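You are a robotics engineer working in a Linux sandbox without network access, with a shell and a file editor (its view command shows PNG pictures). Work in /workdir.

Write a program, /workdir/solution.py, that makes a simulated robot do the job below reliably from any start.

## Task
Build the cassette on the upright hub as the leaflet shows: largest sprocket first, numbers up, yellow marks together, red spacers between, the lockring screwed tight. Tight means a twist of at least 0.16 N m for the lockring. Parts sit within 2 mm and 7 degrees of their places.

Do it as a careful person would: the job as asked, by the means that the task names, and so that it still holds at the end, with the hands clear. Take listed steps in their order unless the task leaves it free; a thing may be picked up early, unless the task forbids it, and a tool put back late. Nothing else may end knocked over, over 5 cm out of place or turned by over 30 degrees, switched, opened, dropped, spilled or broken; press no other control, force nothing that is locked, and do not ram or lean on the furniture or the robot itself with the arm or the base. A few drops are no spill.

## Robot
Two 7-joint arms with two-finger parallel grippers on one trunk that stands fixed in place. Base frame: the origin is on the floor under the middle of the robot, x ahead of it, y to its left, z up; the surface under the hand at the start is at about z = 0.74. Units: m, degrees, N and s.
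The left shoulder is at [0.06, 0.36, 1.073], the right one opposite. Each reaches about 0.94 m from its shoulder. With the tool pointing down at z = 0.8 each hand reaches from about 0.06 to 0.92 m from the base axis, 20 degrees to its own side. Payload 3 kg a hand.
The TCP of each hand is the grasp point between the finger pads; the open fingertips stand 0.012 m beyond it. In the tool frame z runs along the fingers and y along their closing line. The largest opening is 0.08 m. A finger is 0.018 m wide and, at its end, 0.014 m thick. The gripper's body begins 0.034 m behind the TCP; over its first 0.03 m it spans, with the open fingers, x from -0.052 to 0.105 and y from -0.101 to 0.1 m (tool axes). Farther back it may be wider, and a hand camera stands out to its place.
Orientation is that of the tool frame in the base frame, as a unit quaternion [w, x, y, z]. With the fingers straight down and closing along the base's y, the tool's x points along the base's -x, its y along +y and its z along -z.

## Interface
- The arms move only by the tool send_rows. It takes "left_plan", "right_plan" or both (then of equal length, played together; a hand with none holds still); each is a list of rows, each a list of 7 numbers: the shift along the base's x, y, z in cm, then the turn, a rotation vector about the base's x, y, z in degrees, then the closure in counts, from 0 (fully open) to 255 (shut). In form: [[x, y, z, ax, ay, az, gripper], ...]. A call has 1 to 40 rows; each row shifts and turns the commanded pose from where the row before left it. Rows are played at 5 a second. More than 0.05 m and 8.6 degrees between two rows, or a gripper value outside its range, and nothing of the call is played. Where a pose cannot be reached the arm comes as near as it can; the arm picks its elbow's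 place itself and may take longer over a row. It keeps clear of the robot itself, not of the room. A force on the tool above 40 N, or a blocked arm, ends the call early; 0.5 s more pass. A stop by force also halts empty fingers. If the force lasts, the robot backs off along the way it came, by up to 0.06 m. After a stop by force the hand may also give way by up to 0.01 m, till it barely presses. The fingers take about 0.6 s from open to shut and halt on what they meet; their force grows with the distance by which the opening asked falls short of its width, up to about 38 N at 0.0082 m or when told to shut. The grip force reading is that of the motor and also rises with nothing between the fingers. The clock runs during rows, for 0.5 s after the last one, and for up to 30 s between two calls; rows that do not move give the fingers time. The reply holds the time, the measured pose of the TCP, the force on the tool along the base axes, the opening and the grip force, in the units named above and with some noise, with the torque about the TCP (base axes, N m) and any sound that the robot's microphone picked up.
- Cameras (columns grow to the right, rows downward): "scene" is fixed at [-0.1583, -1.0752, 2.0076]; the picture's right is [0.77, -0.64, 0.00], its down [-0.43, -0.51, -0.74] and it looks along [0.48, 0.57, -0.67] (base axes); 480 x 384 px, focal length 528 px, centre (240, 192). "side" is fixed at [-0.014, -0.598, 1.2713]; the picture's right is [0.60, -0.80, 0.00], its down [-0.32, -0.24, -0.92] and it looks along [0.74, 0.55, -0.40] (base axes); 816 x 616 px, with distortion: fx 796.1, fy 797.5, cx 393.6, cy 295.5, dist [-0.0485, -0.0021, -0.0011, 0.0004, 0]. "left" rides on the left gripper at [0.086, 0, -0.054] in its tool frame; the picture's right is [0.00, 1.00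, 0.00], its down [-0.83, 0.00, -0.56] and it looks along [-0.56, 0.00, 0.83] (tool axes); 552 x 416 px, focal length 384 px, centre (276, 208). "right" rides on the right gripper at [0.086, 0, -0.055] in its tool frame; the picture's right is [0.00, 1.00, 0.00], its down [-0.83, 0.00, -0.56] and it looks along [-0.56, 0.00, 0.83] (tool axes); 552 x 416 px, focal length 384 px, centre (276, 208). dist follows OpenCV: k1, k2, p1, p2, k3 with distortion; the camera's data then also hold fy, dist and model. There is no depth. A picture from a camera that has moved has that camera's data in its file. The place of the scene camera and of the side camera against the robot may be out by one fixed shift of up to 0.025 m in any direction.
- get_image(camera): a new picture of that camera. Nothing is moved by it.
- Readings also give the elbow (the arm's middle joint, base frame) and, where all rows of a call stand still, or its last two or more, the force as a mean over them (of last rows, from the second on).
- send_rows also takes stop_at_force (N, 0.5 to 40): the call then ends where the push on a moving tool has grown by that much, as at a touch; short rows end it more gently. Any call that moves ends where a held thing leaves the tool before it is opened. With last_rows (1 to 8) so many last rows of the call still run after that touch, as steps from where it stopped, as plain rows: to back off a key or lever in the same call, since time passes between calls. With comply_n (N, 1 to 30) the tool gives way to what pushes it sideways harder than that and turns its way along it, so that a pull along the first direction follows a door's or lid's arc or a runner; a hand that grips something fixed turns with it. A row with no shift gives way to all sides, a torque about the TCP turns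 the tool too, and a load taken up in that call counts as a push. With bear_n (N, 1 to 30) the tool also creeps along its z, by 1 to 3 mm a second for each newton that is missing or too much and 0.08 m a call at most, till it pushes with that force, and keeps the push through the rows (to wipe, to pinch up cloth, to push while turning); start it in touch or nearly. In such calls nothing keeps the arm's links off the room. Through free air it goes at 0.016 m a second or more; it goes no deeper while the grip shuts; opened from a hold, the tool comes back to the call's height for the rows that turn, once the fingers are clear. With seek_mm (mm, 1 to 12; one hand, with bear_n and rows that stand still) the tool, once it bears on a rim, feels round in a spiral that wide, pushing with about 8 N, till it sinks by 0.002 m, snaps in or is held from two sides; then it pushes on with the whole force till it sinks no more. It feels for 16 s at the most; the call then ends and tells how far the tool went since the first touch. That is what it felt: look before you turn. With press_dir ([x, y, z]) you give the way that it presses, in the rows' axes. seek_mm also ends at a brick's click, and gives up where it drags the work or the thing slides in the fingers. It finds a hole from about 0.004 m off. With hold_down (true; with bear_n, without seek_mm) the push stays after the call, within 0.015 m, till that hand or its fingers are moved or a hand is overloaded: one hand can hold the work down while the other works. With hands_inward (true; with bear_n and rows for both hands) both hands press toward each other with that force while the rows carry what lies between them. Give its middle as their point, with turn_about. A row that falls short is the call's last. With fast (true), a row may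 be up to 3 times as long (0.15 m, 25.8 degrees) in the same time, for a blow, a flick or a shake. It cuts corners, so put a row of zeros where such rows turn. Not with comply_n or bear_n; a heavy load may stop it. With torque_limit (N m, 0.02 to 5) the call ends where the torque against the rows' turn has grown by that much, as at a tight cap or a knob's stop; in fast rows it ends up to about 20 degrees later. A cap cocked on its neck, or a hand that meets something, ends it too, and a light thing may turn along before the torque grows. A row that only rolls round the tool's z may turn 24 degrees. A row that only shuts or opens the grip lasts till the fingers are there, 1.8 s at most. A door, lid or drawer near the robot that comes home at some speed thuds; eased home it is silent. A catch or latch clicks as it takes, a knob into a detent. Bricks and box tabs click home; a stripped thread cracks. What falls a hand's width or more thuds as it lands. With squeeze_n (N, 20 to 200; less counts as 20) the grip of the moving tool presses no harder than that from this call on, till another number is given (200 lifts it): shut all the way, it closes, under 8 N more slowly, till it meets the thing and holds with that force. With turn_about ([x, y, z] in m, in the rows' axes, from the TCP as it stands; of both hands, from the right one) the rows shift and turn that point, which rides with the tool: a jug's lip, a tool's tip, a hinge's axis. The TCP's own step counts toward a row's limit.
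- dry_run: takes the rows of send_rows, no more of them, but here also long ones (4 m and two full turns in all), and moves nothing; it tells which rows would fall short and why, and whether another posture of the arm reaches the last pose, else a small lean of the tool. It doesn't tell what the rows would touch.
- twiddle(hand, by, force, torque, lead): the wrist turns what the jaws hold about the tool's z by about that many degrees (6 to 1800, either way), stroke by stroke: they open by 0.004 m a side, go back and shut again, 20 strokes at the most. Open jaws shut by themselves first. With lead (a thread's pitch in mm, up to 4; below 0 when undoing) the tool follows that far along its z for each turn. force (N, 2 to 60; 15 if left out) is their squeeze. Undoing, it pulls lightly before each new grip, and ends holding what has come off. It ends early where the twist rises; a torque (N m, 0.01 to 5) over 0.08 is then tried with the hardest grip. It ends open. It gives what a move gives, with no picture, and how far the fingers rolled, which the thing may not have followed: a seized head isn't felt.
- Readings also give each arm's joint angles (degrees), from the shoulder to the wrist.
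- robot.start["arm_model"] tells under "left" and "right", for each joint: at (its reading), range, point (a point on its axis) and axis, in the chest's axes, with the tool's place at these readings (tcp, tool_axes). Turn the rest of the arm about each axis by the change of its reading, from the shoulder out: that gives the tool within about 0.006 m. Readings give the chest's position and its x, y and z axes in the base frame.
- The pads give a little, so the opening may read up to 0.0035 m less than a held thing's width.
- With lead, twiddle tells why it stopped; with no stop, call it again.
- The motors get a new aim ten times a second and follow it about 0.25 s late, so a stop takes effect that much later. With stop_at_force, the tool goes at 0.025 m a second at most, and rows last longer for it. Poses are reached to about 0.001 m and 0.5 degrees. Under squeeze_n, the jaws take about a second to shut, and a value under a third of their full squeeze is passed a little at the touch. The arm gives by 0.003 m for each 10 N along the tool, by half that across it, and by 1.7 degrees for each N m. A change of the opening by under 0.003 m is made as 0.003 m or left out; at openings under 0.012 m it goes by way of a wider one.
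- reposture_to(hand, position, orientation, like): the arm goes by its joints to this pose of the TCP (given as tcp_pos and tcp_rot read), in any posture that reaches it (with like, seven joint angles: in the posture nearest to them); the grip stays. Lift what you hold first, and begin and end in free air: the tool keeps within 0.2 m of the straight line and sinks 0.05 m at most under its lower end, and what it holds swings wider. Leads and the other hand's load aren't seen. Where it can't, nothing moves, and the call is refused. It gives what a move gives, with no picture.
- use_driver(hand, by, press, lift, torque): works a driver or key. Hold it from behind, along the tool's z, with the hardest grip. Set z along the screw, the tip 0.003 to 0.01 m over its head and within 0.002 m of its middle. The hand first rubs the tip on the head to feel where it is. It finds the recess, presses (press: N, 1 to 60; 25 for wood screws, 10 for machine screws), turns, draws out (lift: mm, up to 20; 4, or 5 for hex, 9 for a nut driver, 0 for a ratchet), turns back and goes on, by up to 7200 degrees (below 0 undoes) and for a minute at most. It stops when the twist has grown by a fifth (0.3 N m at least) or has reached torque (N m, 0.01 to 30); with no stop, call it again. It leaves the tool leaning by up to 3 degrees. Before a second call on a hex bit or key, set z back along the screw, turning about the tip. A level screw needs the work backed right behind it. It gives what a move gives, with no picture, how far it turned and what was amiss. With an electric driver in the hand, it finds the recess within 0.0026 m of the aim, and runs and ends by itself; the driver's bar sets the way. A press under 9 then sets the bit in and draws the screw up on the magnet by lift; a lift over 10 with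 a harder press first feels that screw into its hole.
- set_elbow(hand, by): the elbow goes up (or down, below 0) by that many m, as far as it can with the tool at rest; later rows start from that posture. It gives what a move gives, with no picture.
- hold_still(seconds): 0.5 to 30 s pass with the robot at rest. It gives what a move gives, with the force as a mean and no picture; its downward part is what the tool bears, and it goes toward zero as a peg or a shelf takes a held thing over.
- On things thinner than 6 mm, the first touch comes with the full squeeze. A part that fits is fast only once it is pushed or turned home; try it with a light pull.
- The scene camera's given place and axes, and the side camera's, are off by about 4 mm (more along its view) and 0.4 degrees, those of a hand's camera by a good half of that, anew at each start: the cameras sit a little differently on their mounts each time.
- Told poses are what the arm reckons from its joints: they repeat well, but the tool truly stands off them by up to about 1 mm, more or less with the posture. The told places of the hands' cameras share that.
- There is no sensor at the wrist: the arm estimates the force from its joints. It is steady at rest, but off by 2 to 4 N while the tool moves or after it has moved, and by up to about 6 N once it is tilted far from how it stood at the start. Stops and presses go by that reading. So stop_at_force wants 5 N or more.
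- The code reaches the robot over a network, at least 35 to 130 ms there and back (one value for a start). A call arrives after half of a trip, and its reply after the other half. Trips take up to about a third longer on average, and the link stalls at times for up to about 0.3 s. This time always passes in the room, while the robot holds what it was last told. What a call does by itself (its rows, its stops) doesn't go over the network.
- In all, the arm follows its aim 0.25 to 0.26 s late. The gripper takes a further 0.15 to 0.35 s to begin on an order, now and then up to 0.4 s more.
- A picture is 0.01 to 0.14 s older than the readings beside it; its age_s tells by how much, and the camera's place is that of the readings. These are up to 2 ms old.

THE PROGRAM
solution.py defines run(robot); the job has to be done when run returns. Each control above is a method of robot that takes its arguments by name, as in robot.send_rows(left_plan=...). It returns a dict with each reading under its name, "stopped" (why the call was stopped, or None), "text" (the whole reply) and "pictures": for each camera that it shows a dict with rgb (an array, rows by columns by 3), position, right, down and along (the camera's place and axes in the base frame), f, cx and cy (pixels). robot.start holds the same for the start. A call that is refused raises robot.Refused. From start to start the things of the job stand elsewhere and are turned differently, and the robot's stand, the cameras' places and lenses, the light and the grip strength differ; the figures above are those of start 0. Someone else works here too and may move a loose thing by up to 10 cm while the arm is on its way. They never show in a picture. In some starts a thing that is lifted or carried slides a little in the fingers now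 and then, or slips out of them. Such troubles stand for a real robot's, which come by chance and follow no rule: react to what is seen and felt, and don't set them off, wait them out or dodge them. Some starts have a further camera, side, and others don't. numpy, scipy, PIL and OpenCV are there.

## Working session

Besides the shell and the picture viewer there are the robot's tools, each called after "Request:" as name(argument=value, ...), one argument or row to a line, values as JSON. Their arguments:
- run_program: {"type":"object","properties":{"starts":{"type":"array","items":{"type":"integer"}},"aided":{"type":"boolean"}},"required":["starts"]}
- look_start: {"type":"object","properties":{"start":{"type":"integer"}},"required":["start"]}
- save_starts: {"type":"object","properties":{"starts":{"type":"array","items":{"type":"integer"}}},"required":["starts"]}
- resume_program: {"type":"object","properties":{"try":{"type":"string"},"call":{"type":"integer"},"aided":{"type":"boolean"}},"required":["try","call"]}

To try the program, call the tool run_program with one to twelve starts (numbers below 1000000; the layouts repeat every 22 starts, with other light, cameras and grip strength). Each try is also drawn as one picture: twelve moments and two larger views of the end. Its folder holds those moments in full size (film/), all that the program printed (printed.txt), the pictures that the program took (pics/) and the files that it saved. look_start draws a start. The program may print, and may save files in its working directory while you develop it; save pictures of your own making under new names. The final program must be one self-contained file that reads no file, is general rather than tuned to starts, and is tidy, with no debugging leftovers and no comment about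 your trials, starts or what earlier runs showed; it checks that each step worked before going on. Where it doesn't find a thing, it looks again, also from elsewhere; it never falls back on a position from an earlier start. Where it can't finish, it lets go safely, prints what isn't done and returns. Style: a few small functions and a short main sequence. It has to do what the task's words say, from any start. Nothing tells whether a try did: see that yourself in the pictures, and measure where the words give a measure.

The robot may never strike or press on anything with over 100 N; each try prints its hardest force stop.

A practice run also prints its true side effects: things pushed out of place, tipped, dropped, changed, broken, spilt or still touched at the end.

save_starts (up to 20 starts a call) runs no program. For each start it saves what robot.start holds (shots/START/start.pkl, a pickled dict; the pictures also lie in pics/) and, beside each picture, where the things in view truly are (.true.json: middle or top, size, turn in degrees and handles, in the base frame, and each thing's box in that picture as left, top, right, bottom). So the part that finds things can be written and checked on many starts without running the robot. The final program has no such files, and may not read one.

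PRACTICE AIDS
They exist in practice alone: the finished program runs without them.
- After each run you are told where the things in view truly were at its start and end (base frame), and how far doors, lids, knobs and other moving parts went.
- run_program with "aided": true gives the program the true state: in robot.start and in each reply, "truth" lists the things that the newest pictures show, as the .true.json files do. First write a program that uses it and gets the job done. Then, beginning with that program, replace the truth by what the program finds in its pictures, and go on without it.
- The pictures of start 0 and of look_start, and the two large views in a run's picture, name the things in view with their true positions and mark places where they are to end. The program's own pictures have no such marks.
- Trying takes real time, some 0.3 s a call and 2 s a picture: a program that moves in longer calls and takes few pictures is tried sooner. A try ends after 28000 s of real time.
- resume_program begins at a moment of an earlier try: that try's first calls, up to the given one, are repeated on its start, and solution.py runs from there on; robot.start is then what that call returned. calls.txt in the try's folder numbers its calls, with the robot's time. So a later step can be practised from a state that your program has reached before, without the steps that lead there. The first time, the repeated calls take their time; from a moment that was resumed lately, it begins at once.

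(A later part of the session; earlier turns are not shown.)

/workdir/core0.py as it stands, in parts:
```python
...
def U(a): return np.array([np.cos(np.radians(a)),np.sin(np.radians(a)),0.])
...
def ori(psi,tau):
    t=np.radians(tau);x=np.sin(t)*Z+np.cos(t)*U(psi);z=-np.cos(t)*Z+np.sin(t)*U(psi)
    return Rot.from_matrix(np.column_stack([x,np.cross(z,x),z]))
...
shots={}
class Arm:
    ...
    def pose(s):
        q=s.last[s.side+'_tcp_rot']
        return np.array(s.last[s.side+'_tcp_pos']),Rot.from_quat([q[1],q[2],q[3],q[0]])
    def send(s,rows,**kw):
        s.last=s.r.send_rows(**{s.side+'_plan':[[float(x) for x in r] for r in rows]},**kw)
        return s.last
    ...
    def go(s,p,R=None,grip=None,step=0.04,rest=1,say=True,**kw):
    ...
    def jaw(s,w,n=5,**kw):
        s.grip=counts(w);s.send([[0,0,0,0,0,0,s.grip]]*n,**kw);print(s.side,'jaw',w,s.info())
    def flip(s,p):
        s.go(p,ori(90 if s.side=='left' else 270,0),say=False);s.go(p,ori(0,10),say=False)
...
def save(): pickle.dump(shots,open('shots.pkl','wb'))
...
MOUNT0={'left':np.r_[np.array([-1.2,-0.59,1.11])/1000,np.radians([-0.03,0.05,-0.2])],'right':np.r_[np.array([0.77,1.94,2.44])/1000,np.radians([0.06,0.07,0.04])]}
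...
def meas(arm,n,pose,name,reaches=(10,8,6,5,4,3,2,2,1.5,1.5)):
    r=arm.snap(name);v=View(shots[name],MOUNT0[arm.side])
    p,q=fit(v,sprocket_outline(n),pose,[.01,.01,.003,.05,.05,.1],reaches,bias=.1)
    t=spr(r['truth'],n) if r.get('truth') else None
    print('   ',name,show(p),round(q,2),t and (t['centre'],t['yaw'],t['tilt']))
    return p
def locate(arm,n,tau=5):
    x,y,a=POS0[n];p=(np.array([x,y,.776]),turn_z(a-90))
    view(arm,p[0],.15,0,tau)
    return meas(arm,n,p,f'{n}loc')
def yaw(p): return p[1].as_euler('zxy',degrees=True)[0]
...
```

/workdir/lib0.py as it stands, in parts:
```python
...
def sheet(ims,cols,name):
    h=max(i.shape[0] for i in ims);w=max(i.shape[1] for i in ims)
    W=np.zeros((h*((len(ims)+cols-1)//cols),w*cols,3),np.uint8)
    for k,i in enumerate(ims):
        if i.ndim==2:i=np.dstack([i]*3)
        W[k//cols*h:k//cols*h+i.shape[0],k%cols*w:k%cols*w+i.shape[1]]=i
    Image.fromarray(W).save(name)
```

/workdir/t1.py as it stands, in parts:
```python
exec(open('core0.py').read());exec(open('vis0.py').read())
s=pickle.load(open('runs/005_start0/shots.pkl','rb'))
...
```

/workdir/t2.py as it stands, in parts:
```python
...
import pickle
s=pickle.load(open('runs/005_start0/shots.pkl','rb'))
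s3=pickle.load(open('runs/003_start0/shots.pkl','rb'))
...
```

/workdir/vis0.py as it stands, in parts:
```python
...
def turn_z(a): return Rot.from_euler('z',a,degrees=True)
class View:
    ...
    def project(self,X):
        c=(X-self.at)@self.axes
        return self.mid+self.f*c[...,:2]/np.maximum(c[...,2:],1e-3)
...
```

View /workdir/v/a.png

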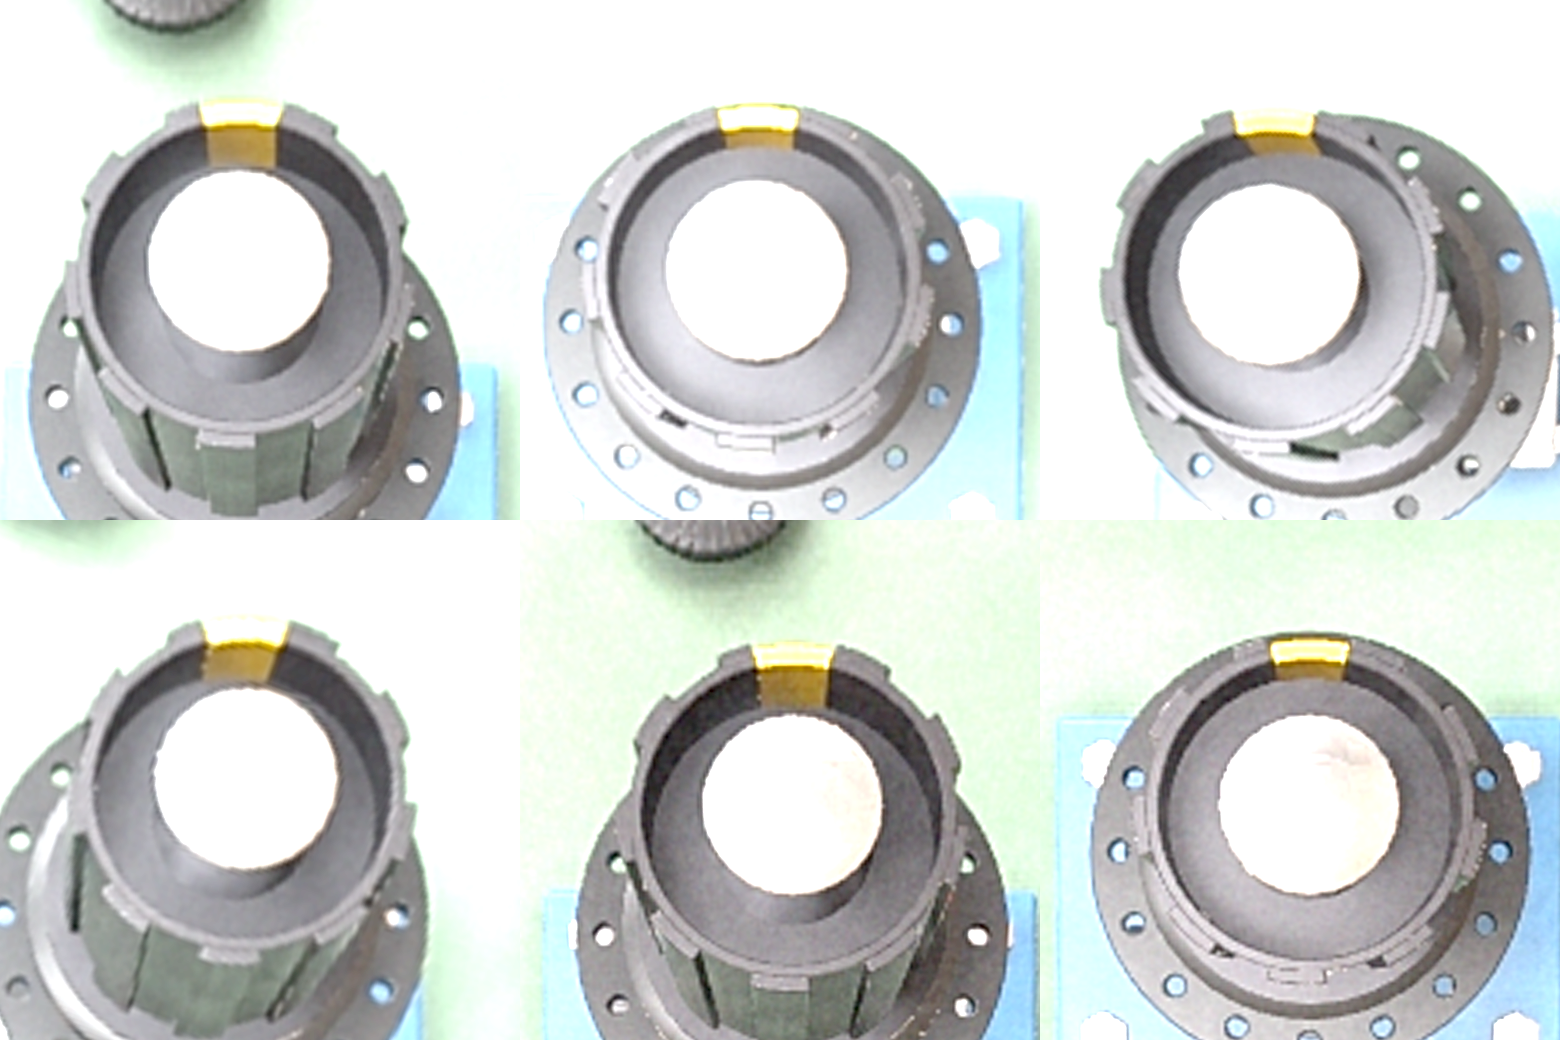

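View /workdir/v/b.png

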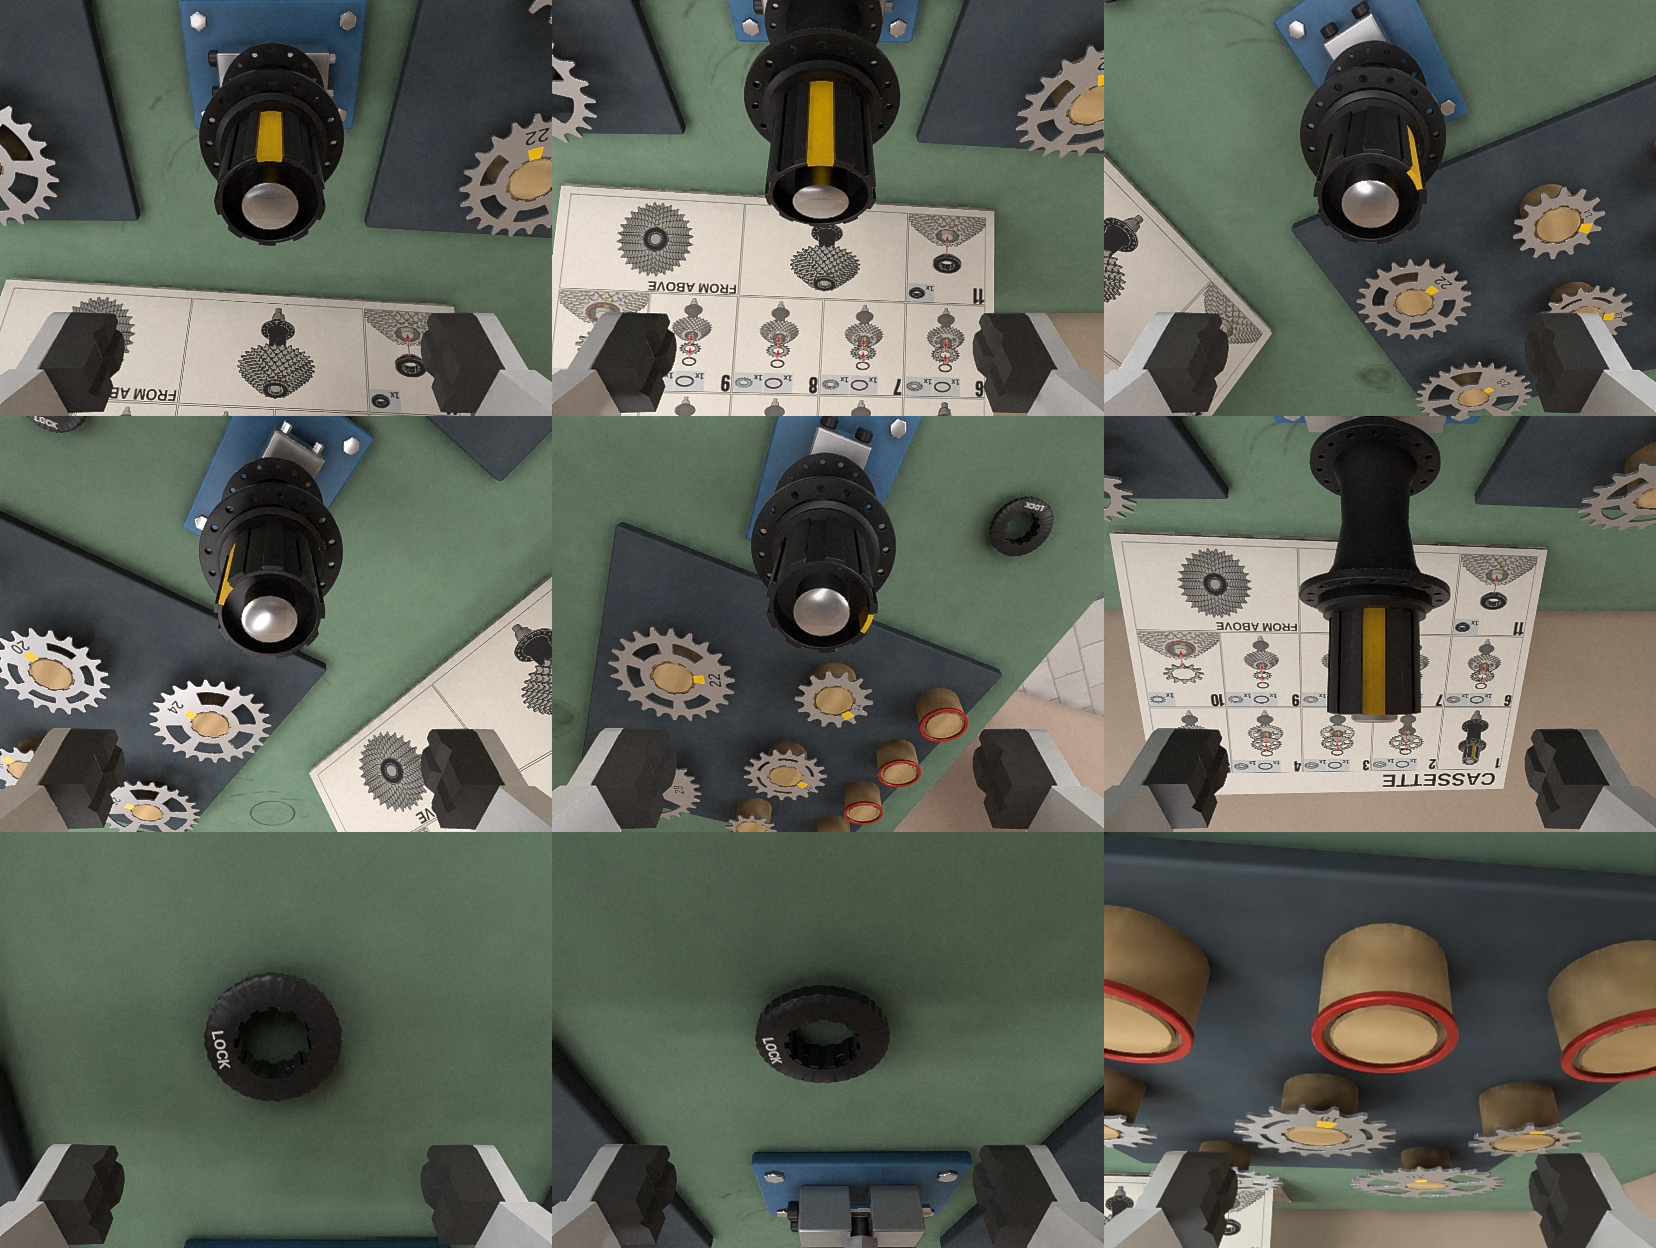

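```bash
cd /workdir; cat > t3.py <<'E'
exec(open('core0.py').read());exec(open('vis0.py').read())
from lib0 import tri,sheet
s=pickle.load(open('runs/005_start0/shots.pkl','rb'))
def circle(r,n=60):
    u=np.array([U(a) for a in np.arange(n)*360/n]);return r*u,u
from scipy.optimize import least_squares
def edges(v,X,N,reach,img):
    uv=v.project(X);t=v.project(X+1e-4*np.cross(Z,N))-uv
    n=np.c_[-t[:,1],t[:,0]]/np.linalg.norm(t,axis=1,keepdims=True)
    n*=np.sign(np.sum(n*(v.project(X+1e-4*N)-uv),1))[:,None]
    s=np.arange(-reach-1,reach+1.01,0.25);S=uv[:,None]+n[:,None]*s[:,None]
    I=map_coordinates(img,[S[...,1],S[...,0]],order=1,mode='nearest');G=I[:,:-4]-I[:,4:]
    k=G[:,2:-2].argmax(1)+2;i=np.arange(len(k));a,b,c=G[i,k-2],G[i,k],G[i,k+2]
    off=s[k+2]+0.5*np.clip(0.5*(a-c)/(a-2*b+c-1e-9),-1,1)
    return n,np.sum(uv*n,1)+off,b
for side in('left','right'):
    V=[View(s[f'{side}hub{j}'],MOUNT0[side]) for j in range(4)]
    x=np.array([.767,-.015,.902,.009]);u=circle(1)[1]
    for reach in (8,5,3,2,1.5):
        obs=[edges(v,x[:3]+u*x[3],u,reach,v.grey) for v in V]
        f=lambda x:np.concatenate([np.sum(v.project(x[:3]+u*x[3])*n,1)-e for v,(n,e,b) in zip(V,obs)])
        x=least_squares(f,x,loss='soft_l1',f_scale=.3,x_scale=1e-3).x
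    print(side,x*1000,np.std(f(x)))
    for v,(n,e,b) in zip(V,obs):
        g=lambda y:np.sum(v.project(np.r_[y[:2],x[2]]+u*y[2])*n,1)-e
        y=least_squares(g,x[[0,1,3]],loss='soft_l1',f_scale=.3,x_scale=1e-3).x;print('  ',(y*1000).round(2),np.std(g(y)).round(2))
    ims=[]
    for j,v in enumerate(V):
      for dz in (.002,):
        a=np.arange(0,360,.25);r=np.arange(13,19.5,.05)*1e-3
        X=x[:3]-Z*dz+r[:,None,None]*np.array([U(k) for k in a])[None]
        uv=v.project(X).astype(np.float32)
        im=cv2.remap(v.rgb,uv[...,0],uv[...,1],cv2.INTER_CUBIC)
        im=(255*np.clip(im/255*2.2,0,1)**.7).astype(np.uint8)
        im[::20,::8]=(255,0,0);im[:6,::40]=(255,0,0)
        ims.append(im)
    sheet(ims,1,f'v/{side}.png')
E
python t3.py
```

```text
left [768.95196754 -15.19828776 902.91711983   8.5216535 ] 0.43797280989649656
   [769.1  -15.01   8.52] 0.16
   [768.98 -15.27   8.5 ] 0.15
   [768.73 -15.37   8.5 ] 0.15
   [768.97 -15.12   8.58] 0.16
right [767.76359165 -14.10918197 900.91227577   8.59568724] 0.5960621074561843
   [768.08 -13.8    8.62] 0.17
   [767.68 -14.12   8.6 ] 0.17
   [767.82 -14.13   8.59] 0.16
   [767.53 -14.41   8.62] 0.14
```

View /workdir/v/left.png

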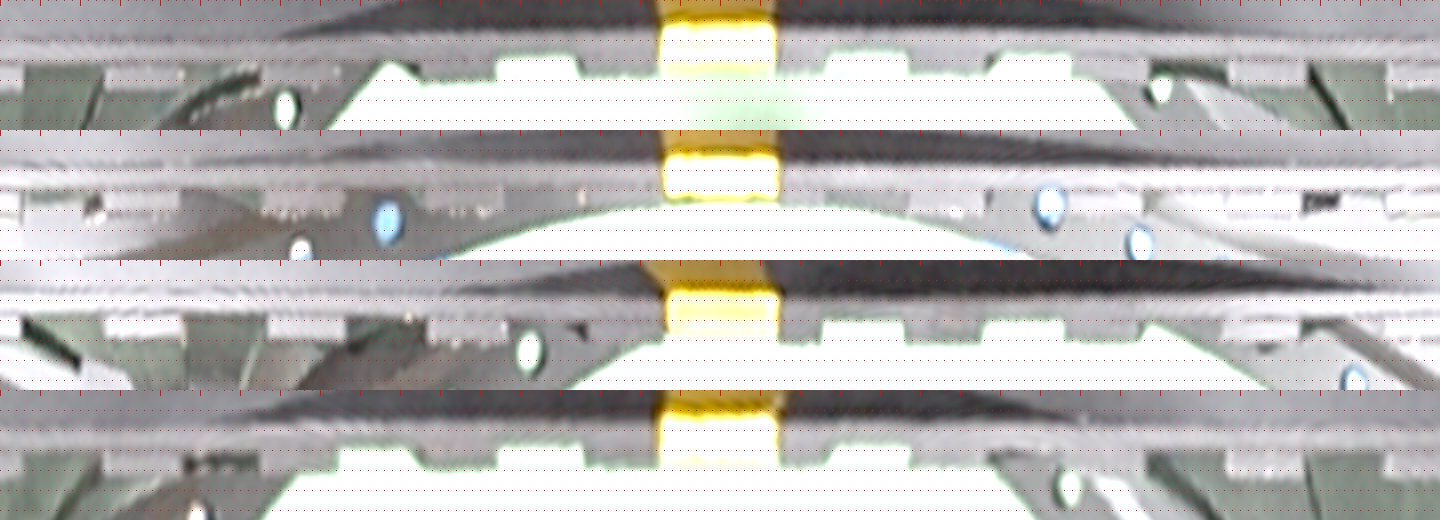

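```bash
cd /workdir; cat > hub0.py <<'E'
from scipy.optimize import least_squares
def circle(r,n=60):
    u=np.array([U(a) for a in np.arange(n)*360/n]);return r*u,u
def edges(v,X,N,reach,img):
    uv=v.project(X);t=v.project(X+1e-4*np.cross(Z,N))-uv
    n=np.c_[-t[:,1],t[:,0]]/np.linalg.norm(t,axis=1,keepdims=True)
    n*=np.sign(np.sum(n*(v.project(X+1e-4*N)-uv),1))[:,None]
    s=np.arange(-reach-1,reach+1.01,0.25);S=uv[:,None]+n[:,None]*s[:,None]
    I=map_coordinates(img,[S[...,1],S[...,0]],order=1,mode='nearest');G=I[:,:-4]-I[:,4:]
    k=G[:,2:-2].argmax(1)+2;i=np.arange(len(k));a,b,c=G[i,k-2],G[i,k],G[i,k+2]
    off=s[k+2]+0.5*np.clip(0.5*(a-c)/(a-2*b+c-1e-9),-1,1)
    return n,np.sum(uv*n,1)+off,b
def axle(v,c,reaches=(8,5,3,2,1.5)):
    u=circle(1)[1];y=np.r_[c[:2],.0085]
    for reach in reaches:
        n,e,b=edges(v,np.r_[y[:2],c[2]]+u*y[2],u,reach,v.grey)
        g=lambda y:np.r_[np.sum(v.project(np.r_[y[:2],c[2]]+u*y[2])*n,1)-e,(y[2]-.00855)*3e4]
        y=least_squares(g,y,loss='cauchy',f_scale=.2*reach,x_scale=1e-3).x
    return np.r_[y[:2],c[2]],np.mean(abs(g(y))<.5)
HUB0={'left':np.array([.769,-.0152,.9029]),'right':np.array([.7678,-.0141,.9009])}
def grip_small(arm,n,k=0,depth=.0035,tau=0):
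    p=locate(arm,n,5);a=yaw(p)
    psi=min([(a-4+20*j+90+180)%360-180 for j in range(18)],key=lambda x:abs(x-((a-180+180)%360-180)))
    R=ori(psi,tau);z=R.apply(Z);top=np.r_[p[0][:2],.776]
    tcp=top-Z*depth-z*.012
    arm.go(tcp+Z*.02,R,grip=0,say=False);arm.go(tcp,step=.005)
    arm.jaw(0,n=8);arm.go(tcp+Z*.03,step=.01)
    p=meas(arm,n,(p[0]+Z*.03,p[1]),'held')
    q,Q=arm.pose()
    return Q.inv().apply(p[0]-q),Q.inv()*p[1]
def tool_for(hold,at,R):
    Q=R*hold[1].inv();return at-Q.apply(hold[0]),Q
def part_at(arm,hold):
    q,Q=arm.pose();return q+Q.apply(hold[0]),Q*hold[1]
E
cat > e6.py <<'E'
def run(robot):
    Rr=Arm(robot,'right');Rr.flip([0.6,-0.3,1.0]);arm=Rr;n=16
    hold=grip_small(arm,n);print(hold[0],hold[1].as_euler('zxy',degrees=True))
    hub=HUB0['right'].copy();Rh=turn_z(180)
    arm.go(arm.cmd[0]+Z*.13,say=False)
    def hover(name):
        nonlocal hold
        p=meas(arm,n,part_at(arm,hold),name,(5,4,3,2,1.5,1.5));q,Q=arm.pose();hold=(Q.inv().apply(p[0]-q),Q.inv()*p[1])
        c,ql=axle(View(shots[name],MOUNT0['right']),hub);print('    axle',(c*1000).round(2),ql,'rel',((p[0]-c)*1000).round(2))
        return c
    arm.go(*tool_for(hold,hub+Z*.02,Rh));hover('h0')
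    arm.go(*tool_for(hold,hub+Z*.003,Rh),step=.005);c=hover('h1')
    for k,(dx,dy) in enumerate([(0,0),(.001,0),(0,.001),(-.001,-.001)]):
        t=c+[dx,dy,0]
        arm.go(*tool_for(hold,t+Z*.003,Rh),step=.005);hover(f'i{k}a')
        arm.go(*tool_for(hold,t-Z*.008,Rh),step=.001,stop_at_force=6);hover(f'i{k}b')
        if arm.last['stopped']:
            arm.send([[0,0,0,0,0,0,255]]*5,bear_n=8,seek_mm=3);print(arm.last['text'][:200],arm.last['text'][-500:]);arm.cmd=arm.pose();hover(f'i{k}c')
        arm.go(np.r_[arm.cmd[0][:2],tool_for(hold,t+Z*.004,Rh)[0][2]],step=.004)
    save()
E
cat core0.py vis0.py hub0.py e6.py > solution.py
```

```text
(no output)
```

Request:
run_program(
  starts=[0],
  aided=true,
)

```text
start 0: the program ran to its end; ended at 84 s after 42 calls; force stops 0; side effects: none; picture: runs/009_start0/film.png
truly, at the start (base frame, m): cassette sprocket middle [0.845, 0.318, 0.775], turned -73.0 degrees; cassette sprocket middle [0.832, 0.158, 0.775], turned -73.0 degrees; cassette sprocket middle [0.722, 0.355, 0.775], turned -93.0 degrees; cassette sprocket middle [0.714, 0.25, 0.775], turned -109.0 degrees; cassette sprocket middle [0.706, 0.138, 0.775], turned -126.0 degrees; spacer ring middle [0.624, 0.357, 0.775], turned -94.0 degrees; spacer ring middle [0.618, 0.282, 0.775], turned -94.0 degrees; spacer ring middle [0.613, 0.208, 0.775], turned -94.0 degrees; spacer ring middle [0.607, 0.133, 0.775], turned -94.0 degrees; cassette sprocket middle [0.817, -0.209, 0.775], turned -99.0 degrees; cassette sprocket middle [0.816, -0.369, 0.775], turned -97.0 degrees; cassette sprocket middle [0.686, -0.218, 0.775], turned -122.0 degrees; cassette sprocket middle [0.691, -0.358, 0.775], turned -122.0 degrees;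 spacer ring middle [0.595, -0.175, 0.775], turned -90.0 degrees; spacer ring middle [0.594, -0.25, 0.775], turned -90.0 degrees; spacer ring middle [0.593, -0.325, 0.775], turned -90.0 degrees
truly, at the end (base frame, m): cassette sprocket middle [0.845, 0.318, 0.775], turned -73.0 degrees; cassette sprocket middle [0.832, 0.158, 0.775], turned -73.0 degrees; cassette sprocket middle [0.722, 0.355, 0.775], turned -93.0 degrees; cassette sprocket middle [0.714, 0.25, 0.775], turned -109.0 degrees; cassette sprocket middle [0.706, 0.138, 0.775], turned -126.0 degrees; spacer ring middle [0.624, 0.357, 0.775], turned -94.0 degrees; spacer ring middle [0.618, 0.282, 0.775], turned -94.0 degrees; spacer ring middle [0.613, 0.208, 0.775], turned -94.0 degrees; spacer ring middle [0.607, 0.133, 0.775], turned -94.0 degrees; cassette sprocket middle [0.817, -0.209, 0.775], turned -99.0 degrees; cassette sprocket middle [0.816, -0.369, 0.775], turned -97.0 degrees; cassette sprocket middle [0.686, -0.218, 0.775], turned -122.0 degrees; cassette sprocket middle [0.691, -0.358, 0.775], turned -123.0 degrees; spacer ring middle [0.595, -0.175, 0.775], turned -90.0 degrees; spacer ring middle [0.594, -0.25, 0.775], turned -90.0 degrees; spacer ring middle [0.593, -0.325, 0.775], turned -90.0 degrees
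242]
right joints allow a turn about the tool's z of: [290.0, -70.0]
the right tool went since the first touch: [-0.0069, -0.0065, -0.0018]
chest position: [-0.0002, 0.0001, 1.0729]
chest axes: [[1.0, 0.0, 0.0001], [0.0, 1.0, 0.0001], [-0.0001, -0.0001, 1.0]]
    i2c [762.54 -12.65 902.68] [179.64   3.58   4.32] 0.08 ([0.691, -0.358, 0.775], -123.0, 0)
    axle [767.19 -14.19 900.9 ] 0.7540983606557377 rel [-4.65  1.54  1.78]
right go [ 0.7562 -0.0137  0.916 ] err [-1.   0.2 -2. ] [-0.11  0.23 -0.01] F [3.5, -2.8, 6.7] T [0.12, 0.12, 0.03] w 0.0 ff 29.4 
right go [ 0.7594 -0.0155  0.915 ] err [-4.9  2.6 -1.5] [ 0.17  0.72 -0.08] F [-6.0, -1.5, 9.0] T [0.22, 0.16, 0.1] w 0.0 ff 29.8 
    i3a [759.82 -13.33 901.44] [178.27   0.17  -1.9 ] 0.06 ([0.691, -0.358, 0.775], -123.0, 0)
    axle [767.25 -14.08 900.9 ] 0.6885245901639344 rel [-7.43  0.76  0.54]
 | 
stopped in row 3 (right hand): the force on the tool changed by as much as was asked; the commanded pose now lies on the row's line, as far along as the tool got
right go [ 0.7616 -0.0148  0.9051] err [-6.5  1.8  8.6] [-0.16 -1.45 -1.66] F [-1.2, -0.7, 1.3] T [0.19, 0.02, -0.05] w 0.0 ff 29.5 stopped in row 3 (right hand): the force on the tool changed by as much as was asked; the commanded pose now lies on the row's line, as far along as the tool got
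    i3b [759.95 -14.68 902.85] [177.64   2.81  -2.99] 0.07 ([0.691, -0.358, 0.775], -123.0, 0)
    axle [767.55 -14.01 900.9 ] 0.7540983606557377 rel [-7.6  -0.67  1.95]
clock: 83.1
left_tcp_pos: [0.6092, 0.1717, 1.162]
left_tcp_rot: [0.0, 0.0, 1.0, 0.0]
left_wrist_force: [-0.6, -0.3, 1.5]
left_mean force: [-0.15, -0.13, 0.84]
left_ft_torque: [-0.27, 0.07, 0.02]
left_  [2.3, -9.4, 10.6]
right_mean force: [-1.41, -0.88, 7.39]
right_ft_torque: [0.18, 0.05, -0.15]
right_gripper_width: 0.0
right_finger_force: 28.7
right_joint angles: [26.4, 42.3, 1.5, 84.3, -16.7, 39.2, -142.2]
right_elbow: [0.3039, -0.2361, 1.251]
right joints allow a turn about the tool's z of: [290.0, -80.0]
the right tool went since the first touch: [-0.0063, -0.0047, -0.0019]
chest position: [-0.0003, -0.0, 1.0729]
chest axes: [[1.0, 0.0, 0.0003], [0.0, 1.0, 0.0002], [-0.0003, -0.0002, 1.0]]
    i3c [753.14 -19.25 900.65] [177.71   4.6   -3.34] 0.06 ([0.691, -0.358, 0.775], -123.0, 0)
    axle [767.33 -14.01 900.9 ] 0.8852459016393442 rel [-14.19  -5.24  -0.25]
right go [ 0.7486 -0.018   0.9161] err [-2.   4.1 -5.1] [-0.27  0.58  0.18] F [2.1, -3.7, 3.5] T [0.24, -0.01, -0.01] w 0.0 ff 29.2
```

```bash
cd /workdir; head -30 runs/009_start0/printed.txt; cat > sh.py <<'E'
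from lib0 import *
import sys,glob
d=glob.glob(f'runs/{sys.argv[1]}*')[0]
s=pickle.load(open(d+'/shots.pkl','rb'))
names=sys.argv[2:] or list(s)[:12]
print(list(s))
sheet([s[k]['rgb'] for k in names],3,'v/a.png')
E
python sh.py 009 16loc held h0 h1 i0a i0b
```

```text
    16loc [ 690.88 -357.53  776.07] [147.89  -0.13   0.16] 1.0 ([0.691, -0.358, 0.775], -122.0, 0)
right go [ 0.6909 -0.3575  0.7845] err [-0.3 -0.7 -0.1] [-0.09  0.14 -0.02] F [-1.0, -1.5, 1.3] T [0.32, -0.1, 0.06] w 0.0802 ff 0.0 
right jaw 0 F [-1.0, -1.3, 1.3] T [0.3, -0.11, 0.05] w 0.0692 ff 38.0 
 | d in row 5 (right hand): the held thing left the tool; the commanded pose is now the measured one
right go [ 0.6909 -0.3575  0.8145] err [-0.3 -0.1  0.7] [-0.11  0.03 -0.02] F [0.8, 0.0, -0.2] T [0.05, 0.09, -0.07] w 0.0559 ff 0.1 stopped in row 5 (right hand): the held thing left the tool; the commanded pose is now the measured one
    held [ 690.54 -356.93  804.04] [151.6   -0.21   2.56] 0.07 ([0.691, -0.358, 0.775], -123.0, 0)
[-0.0003538  -0.00059421  0.01116158] [ -2.29464606   1.20732705 177.76740403]
right go [ 0.7678 -0.0149  0.9321] err [-0.3  0.2 -0.5] [0.01 0.15 0.02] F [0.2, 0.6, 1.2] T [0.05, -0.07, -0.12] w 0.0 ff 29.5 
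    h0 [766.02 -13.59 918.95] [-178.     -2.17    4.4 ] 0.08 ([0.691, -0.358, 0.775], -123.0, 0)
    axle [766.62 -14.65 900.9 ] 0.9836065573770492 rel [-0.6   1.06 18.05]
right go [ 0.7682 -0.0157  0.9166] err [-0.4  0.  -0.5] [ 0.22  0.25 -0.08] F [0.1, -0.4, 0.5] T [0.11, -0.03, -0.13] w 0.0 ff 29.5 
    h1 [766.17 -14.22 903.48] [-178.53   -5.81   -2.79] 0.07 ([0.691, -0.358, 0.775], -123.0, 0)
    axle [767.57 -14.08 900.9 ] 0.45901639344262296 rel [-1.41 -0.14  2.58]
right go [ 0.7697 -0.0169  0.9162] err [ 0.3 -0.1  0.1] [-0.02  0.19  0.02] F [1.2, -0.8, 0.1] T [0.2, 0.2, -0.07] w 0.0 ff 29.3 
    i0a [771.59 -14.88 906.19] [-179.38   -0.29    2.46] 0.06 ([0.691, -0.358, 0.775], -123.0, 0)
    axle [766.57 -13.95 900.9 ] 0.5245901639344263 rel [ 5.01 -0.93  5.29]
 | d in row 6 (right hand): the force on the tool changed by as much as was asked; the commanded pose now lies on the row's line, as far along as the tool got
right go [ 0.7655 -0.0162  0.9029] err [ 4.  -0.8 13.4] [-0.18  1.77  0.58] F [0.2, -1.0, 0.7] T [0.19, 0.12, -0.02] w 0.0 ff 29.7 stopped in row 6 (right hand): the force on the tool changed by as much as was asked; the commanded pose now lies on the row's line, as far along as the tool got
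    i0b [771.74 -14.01 905.75] [-178.71    0.32    3.11] 0.06 ([0.691, -0.358, 0.775], -123.0, 0)
    axle [767.08 -13.84 900.9 ] 0.47540983606557374 rel [ 4.66 -0.17  4.85]
clock: 35.9
left_tcp_pos: [0.6091, 0.1717, 1.162]
left_tcp_rot: [0.0, 0.0, 1.0, 0.0]
left_wrist_force: [0.0, -2.3, -0.2]
left_mean force: [0.6, -2.23, 0.28]
left_ft_torque: [0.12, 0.16, -0.08]
left_gr e: [-3.8, -11.5, 8.4]
right_mean force: [0.12, -2.44, 7.9]
right_ft_torque: [-0.04, 0.11, 0.14]
right_gripper_width: 0.0
['16loc', 'held', 'h0', 'h1', 'i0a', 'i0b', 'i0c', 'i1a', 'i1b', 'i1c', 'i2a', 'i2b', 'i2c', 'i3a', 'i3b', 'i3c']
```

View /workdir/v/a.png

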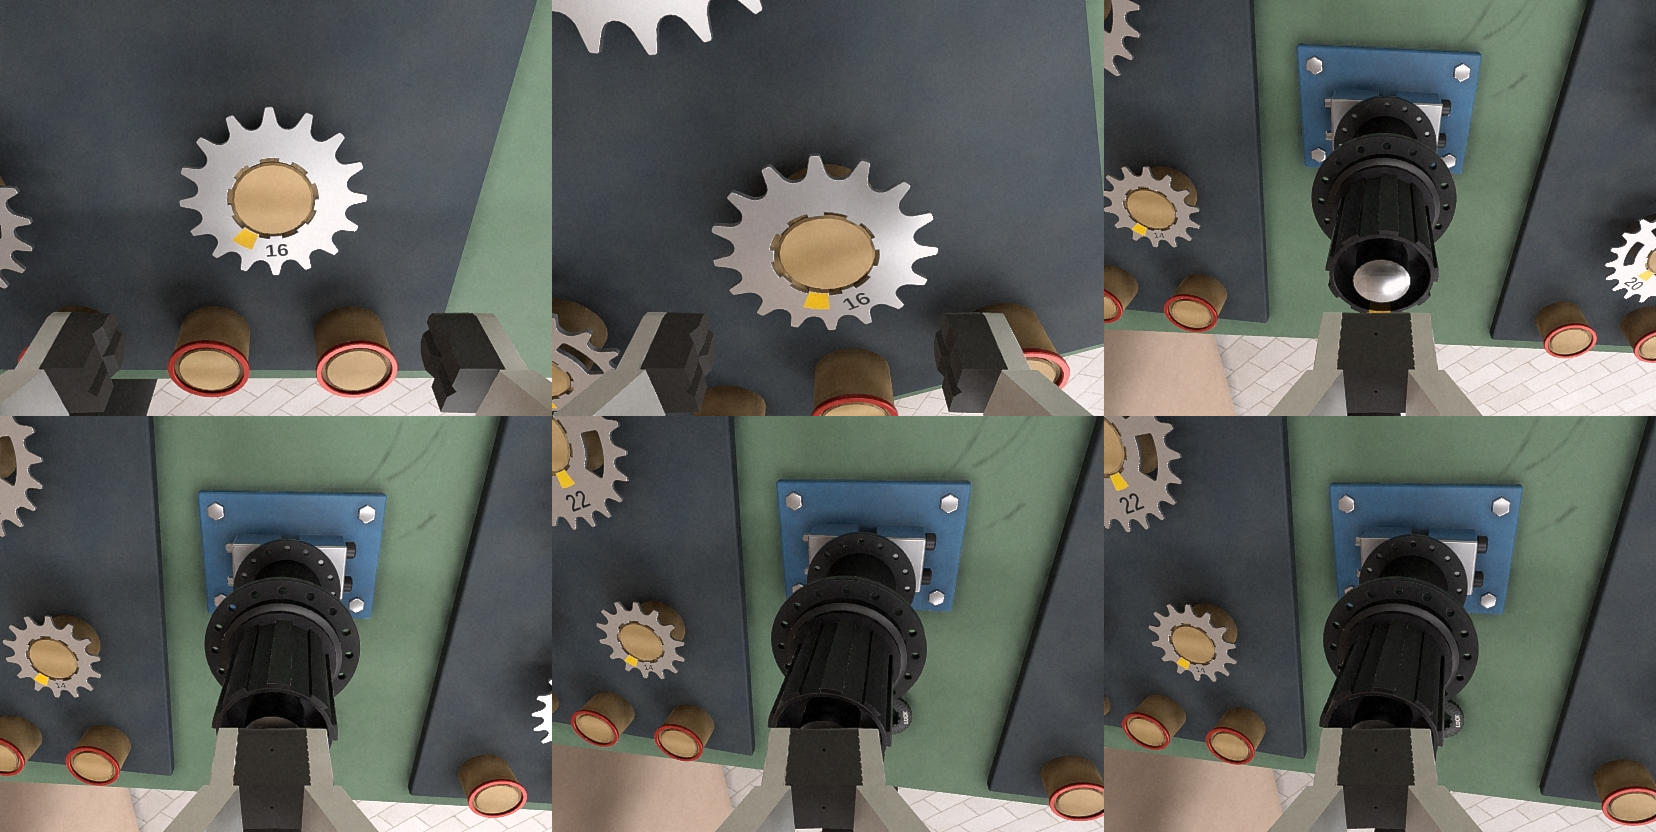

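```bash
cd /workdir; cat > e6.py <<'E'
def run(robot):
    Rr=Arm(robot,'right');Rr.flip([0.6,-0.3,1.0]);arm=Rr;n=16
    p=locate(arm,n,5)
    for depth in (.008,.006,.005,.004,.0035,.003,.002):
        print('== depth',depth)
        a=yaw(p);psi=min([(a-4+20*j+90+180)%360-180 for j in range(18)],key=lambda x:abs(x-((a-180+180)%360-180)))
        R=ori(psi,0);z=R.apply(Z);top=np.r_[p[0][:2],.776]
        tcp=top-Z*depth-z*.012
        arm.go(tcp+Z*.02,R,grip=0,say=False);arm.go(tcp,step=.005)
        arm.jaw(0,n=8);meas(arm,n,p,f'{depth}a',(5,4,3,2,1.5,1.5))
        arm.go(tcp+Z*.001,step=.001);meas(arm,n,p,f'{depth}b',(5,4,3,2,1.5,1.5))
        arm.go(tcp+Z*.01,step=.003);meas(arm,n,(p[0]+Z*.01,p[1]),f'{depth}c',(5,4,3,2,1.5,1.5))
        if arm.last['right_gripper_width']<.06: break
        arm.go(tcp+Z*.01,rest=20);meas(arm,n,(p[0]+Z*.01,p[1]),f'{depth}d',(5,4,3,2,1.5,1.5))
        arm.go(tcp+Z*.0003,step=.003);arm.jaw(.08);p=meas(arm,n,p,f'{depth}e',(5,4,3,2,1.5,1.5))
    save()
E
cat core0.py vis0.py hub0.py e6.py > solution.py
```

```text
(no output)
```

Request:
run_program(
  starts=[0],
  aided=true,
)

```text
start 0: the program ran to its end; ended at 101 s after 77 calls; force stops 0; side effects: cog is still touched; picture: runs/010_start0/film.png
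truly, at the start (base frame, m): cassette sprocket middle [0.845, 0.318, 0.775], turned -73.0 degrees; cassette sprocket middle [0.832, 0.158, 0.775], turned -73.0 degrees; cassette sprocket middle [0.722, 0.355, 0.775], turned -93.0 degrees; cassette sprocket middle [0.714, 0.25, 0.775], turned -109.0 degrees; cassette sprocket middle [0.706, 0.138, 0.775], turned -126.0 degrees; spacer ring middle [0.624, 0.357, 0.775], turned -94.0 degrees; spacer ring middle [0.618, 0.282, 0.775], turned -94.0 degrees; spacer ring middle [0.613, 0.208, 0.775], turned -94.0 degrees; spacer ring middle [0.607, 0.133, 0.775], turned -94.0 degrees; cassette sprocket middle [0.817, -0.209, 0.775], turned -99.0 degrees; cassette sprocket middle [0.816, -0.369, 0.775], turned -97.0 degrees; cassette sprocket middle [0.686, -0.218, 0.775], turned -122.0 degrees; cassette sprocket middle [0.691, -0.358, 0.775], turned -122.0 degrees; spacer ring middle [0.595, -0.175, 0.775], turned -90.0 degrees; spacer ring middle [0.594, -0.25, 0.775], turned -90.0 degrees; spacer ring middle [0.593, -0.325, 0.775], turned -90.0 degrees
truly, at the end (base frame, m): cassette sprocket middle [0.845, 0.318, 0.775], turned -73.0 degrees; cassette sprocket middle [0.832, 0.158, 0.775], turned -73.0 degrees; cassette sprocket middle [0.722, 0.355, 0.775], turned -93.0 degrees; cassette sprocket middle [0.714, 0.25, 0.775], turned -109.0 degrees; cassette sprocket middle [0.706, 0.138, 0.775], turned -126.0 degrees; spacer ring middle [0.624, 0.357, 0.775], turned -94.0 degrees; spacer ring middle [0.618, 0.282, 0.775], turned -94.0 degrees; spacer ring middle [0.613, 0.208, 0.775], turned -94.0 degrees; spacer ring middle [0.607, 0.133, 0.775], turned -94.0 degrees; cassette sprocket middle [0.818, -0.207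, 0.775], turned -99.0 degrees; cassette sprocket middle [0.817, -0.366, 0.775], turned -97.0 degrees; cassette sprocket middle [0.687, -0.216, 0.775], turned -122.0 degrees; cassette sprocket middle [0.689, -0.368, 0.782], turned -144.0 degrees; spacer ring middle [0.595, -0.173, 0.775], turned -90.0 degrees; spacer ring middle [0.595, -0.247, 0.775], turned -90.0 degrees; spacer ring middle [0.594, -0.322, 0.775], turned -91.0 degrees
146.25   0.36   0.09] 0.95 ([0.694, -0.357, 0.786], -124.0, 0)
right go [ 0.6926 -0.3566  0.7843] err [-0.3 -0.5  1.5] [-0.2   0.17  0.08] F [0.3, 0.0, -0.6] T [0.04, 0.11, 0.04] w 0.0692 ff 38.2 
right jaw 0.08 F [0.6, 0.2, -0.6] T [0.04, 0.1, 0.04] w 0.0802 ff 0.1 
    0.004e [ 692.88 -356.42  775.85] [146.23  -0.03   0.2 ] 1.0 ([0.693, -0.357, 0.775], -124.0, 0)
== depth 0.0035
right go [ 0.6929 -0.3564  0.7845] err [ 0.2 -0.4  1.3] [-0.2   0.17  0.23] F [0.9, 1.0, 0.0] T [0.04, 0.14, -0.08] w 0.0802 ff 0.1 
right jaw 0 F [1.2, 1.3, 0.2] T [0.0, 0.18, -0.07] w 0.0692 ff 38.1 
    0.0035a [ 693.35 -356.31  776.05] [145.77   0.24   0.15] 0.96 ([0.693, -0.357, 0.775], -124.0, 0)
right go [ 0.6929 -0.3564  0.7855] err [-0.3 -0.5  1.1] [-0.2   0.17  0.23] F [1.1, 1.4, 0.4] T [0.05, 0.19, -0.05] w 0.0692 ff 38.2 
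    0.0035b [ 693.17 -356.22  776.96] [145.78   0.25   0.13] 0.96 ([0.693, -0.357, 0.776], -124.0, 0)
right go [ 0.6929 -0.3564  0.7945] err [-0.5 -0.4  1.8] [-0.2   0.17  0.23] F [1.1, 1.7, 0.1] T [0.03, 0.01, 0.08] w 0.0692 ff 37.8 
    0.0035c [ 692.86 -356.29  786.17] [145.75   0.26   0.13] 0.96 ([0.693, -0.357, 0.785], -124.0, 0)
right go [ 0.6929 -0.3564  0.7945] err [-0.5 -0.4  1.8] [-0.2   0.17  0.23] F [1.2, 1.6, 0.1] T [0.03, 0.02, 0.08] w 0.0692 ff 38.0 
    0.0035d [ 692.85 -356.28  786.15] [145.75   0.26   0.13] 0.96 ([0.693, -0.357, 0.785], -124.0, 0)
right go [ 0.6929 -0.3564  0.7848] err [-0.1 -0.7  1.7] [-0.2   0.17  0.23] F [0.7, 1.4, 1.0] T [-0.07, 0.04, 0.04] w 0.0692 ff 37.2 
right jaw 0.08 F [0.6, 1.4, 1.3] T [-0.08, 0.05, 0.03] w 0.0802 ff 0.0 
    0.0035e [ 692.93 -356.1   776.07] [145.7   -0.02   0.21] 1.0 ([0.693, -0.357, 0.775], -124.0, 0)
== depth 0.003
right go [ 0.6929 -0.3561  0.785 ] err [ 0.4 -0.4  2.1] [-0.19  0.17  0.17] F [0.4, 0.1, -0.2] T [-0.02, 0.11, -0.01] w 0.0802 ff 0.0 
right jaw 0 F [-0.7, -0.2, 0.5] T [0.05, 0.13, -0.1] w 0.0304 ff 38.1 
    0.003a [ 697.17 -358.32  779.81] [144.01   1.16  -2.63] 0.11 ([0.681, -0.369, 0.77], -136.0, 33)
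right go [ 0.6929 -0.3561  0.786 ] err [-0.6 -1.4  0.7] [ 0.03  0.11 -0.19] F [-0.2, -0.9, -0.4] T [0.02, 0.14, -0.11] w 0.0304 ff 37.8 
    0.003b [ 693.99 -357.03  777.01] [143.79   1.26  -2.26] 0.06 ([0.681, -0.369, 0.77], -136.0, 33)
right go [ 0.6929 -0.3561  0.795 ] err [ 0.9 -3.2  6.8] [-0.67  0.17  0.06] F [-2.9, -4.0, 7.7] T [-0.43, 0.48, -0.12] w 0.0061 ff 37.9 
    0.003c [ 693.   -356.51  783.73] [145.72  -2.05   4.18] 0.07 ([0.689, -0.368, 0.782], -144.0, 64)
```

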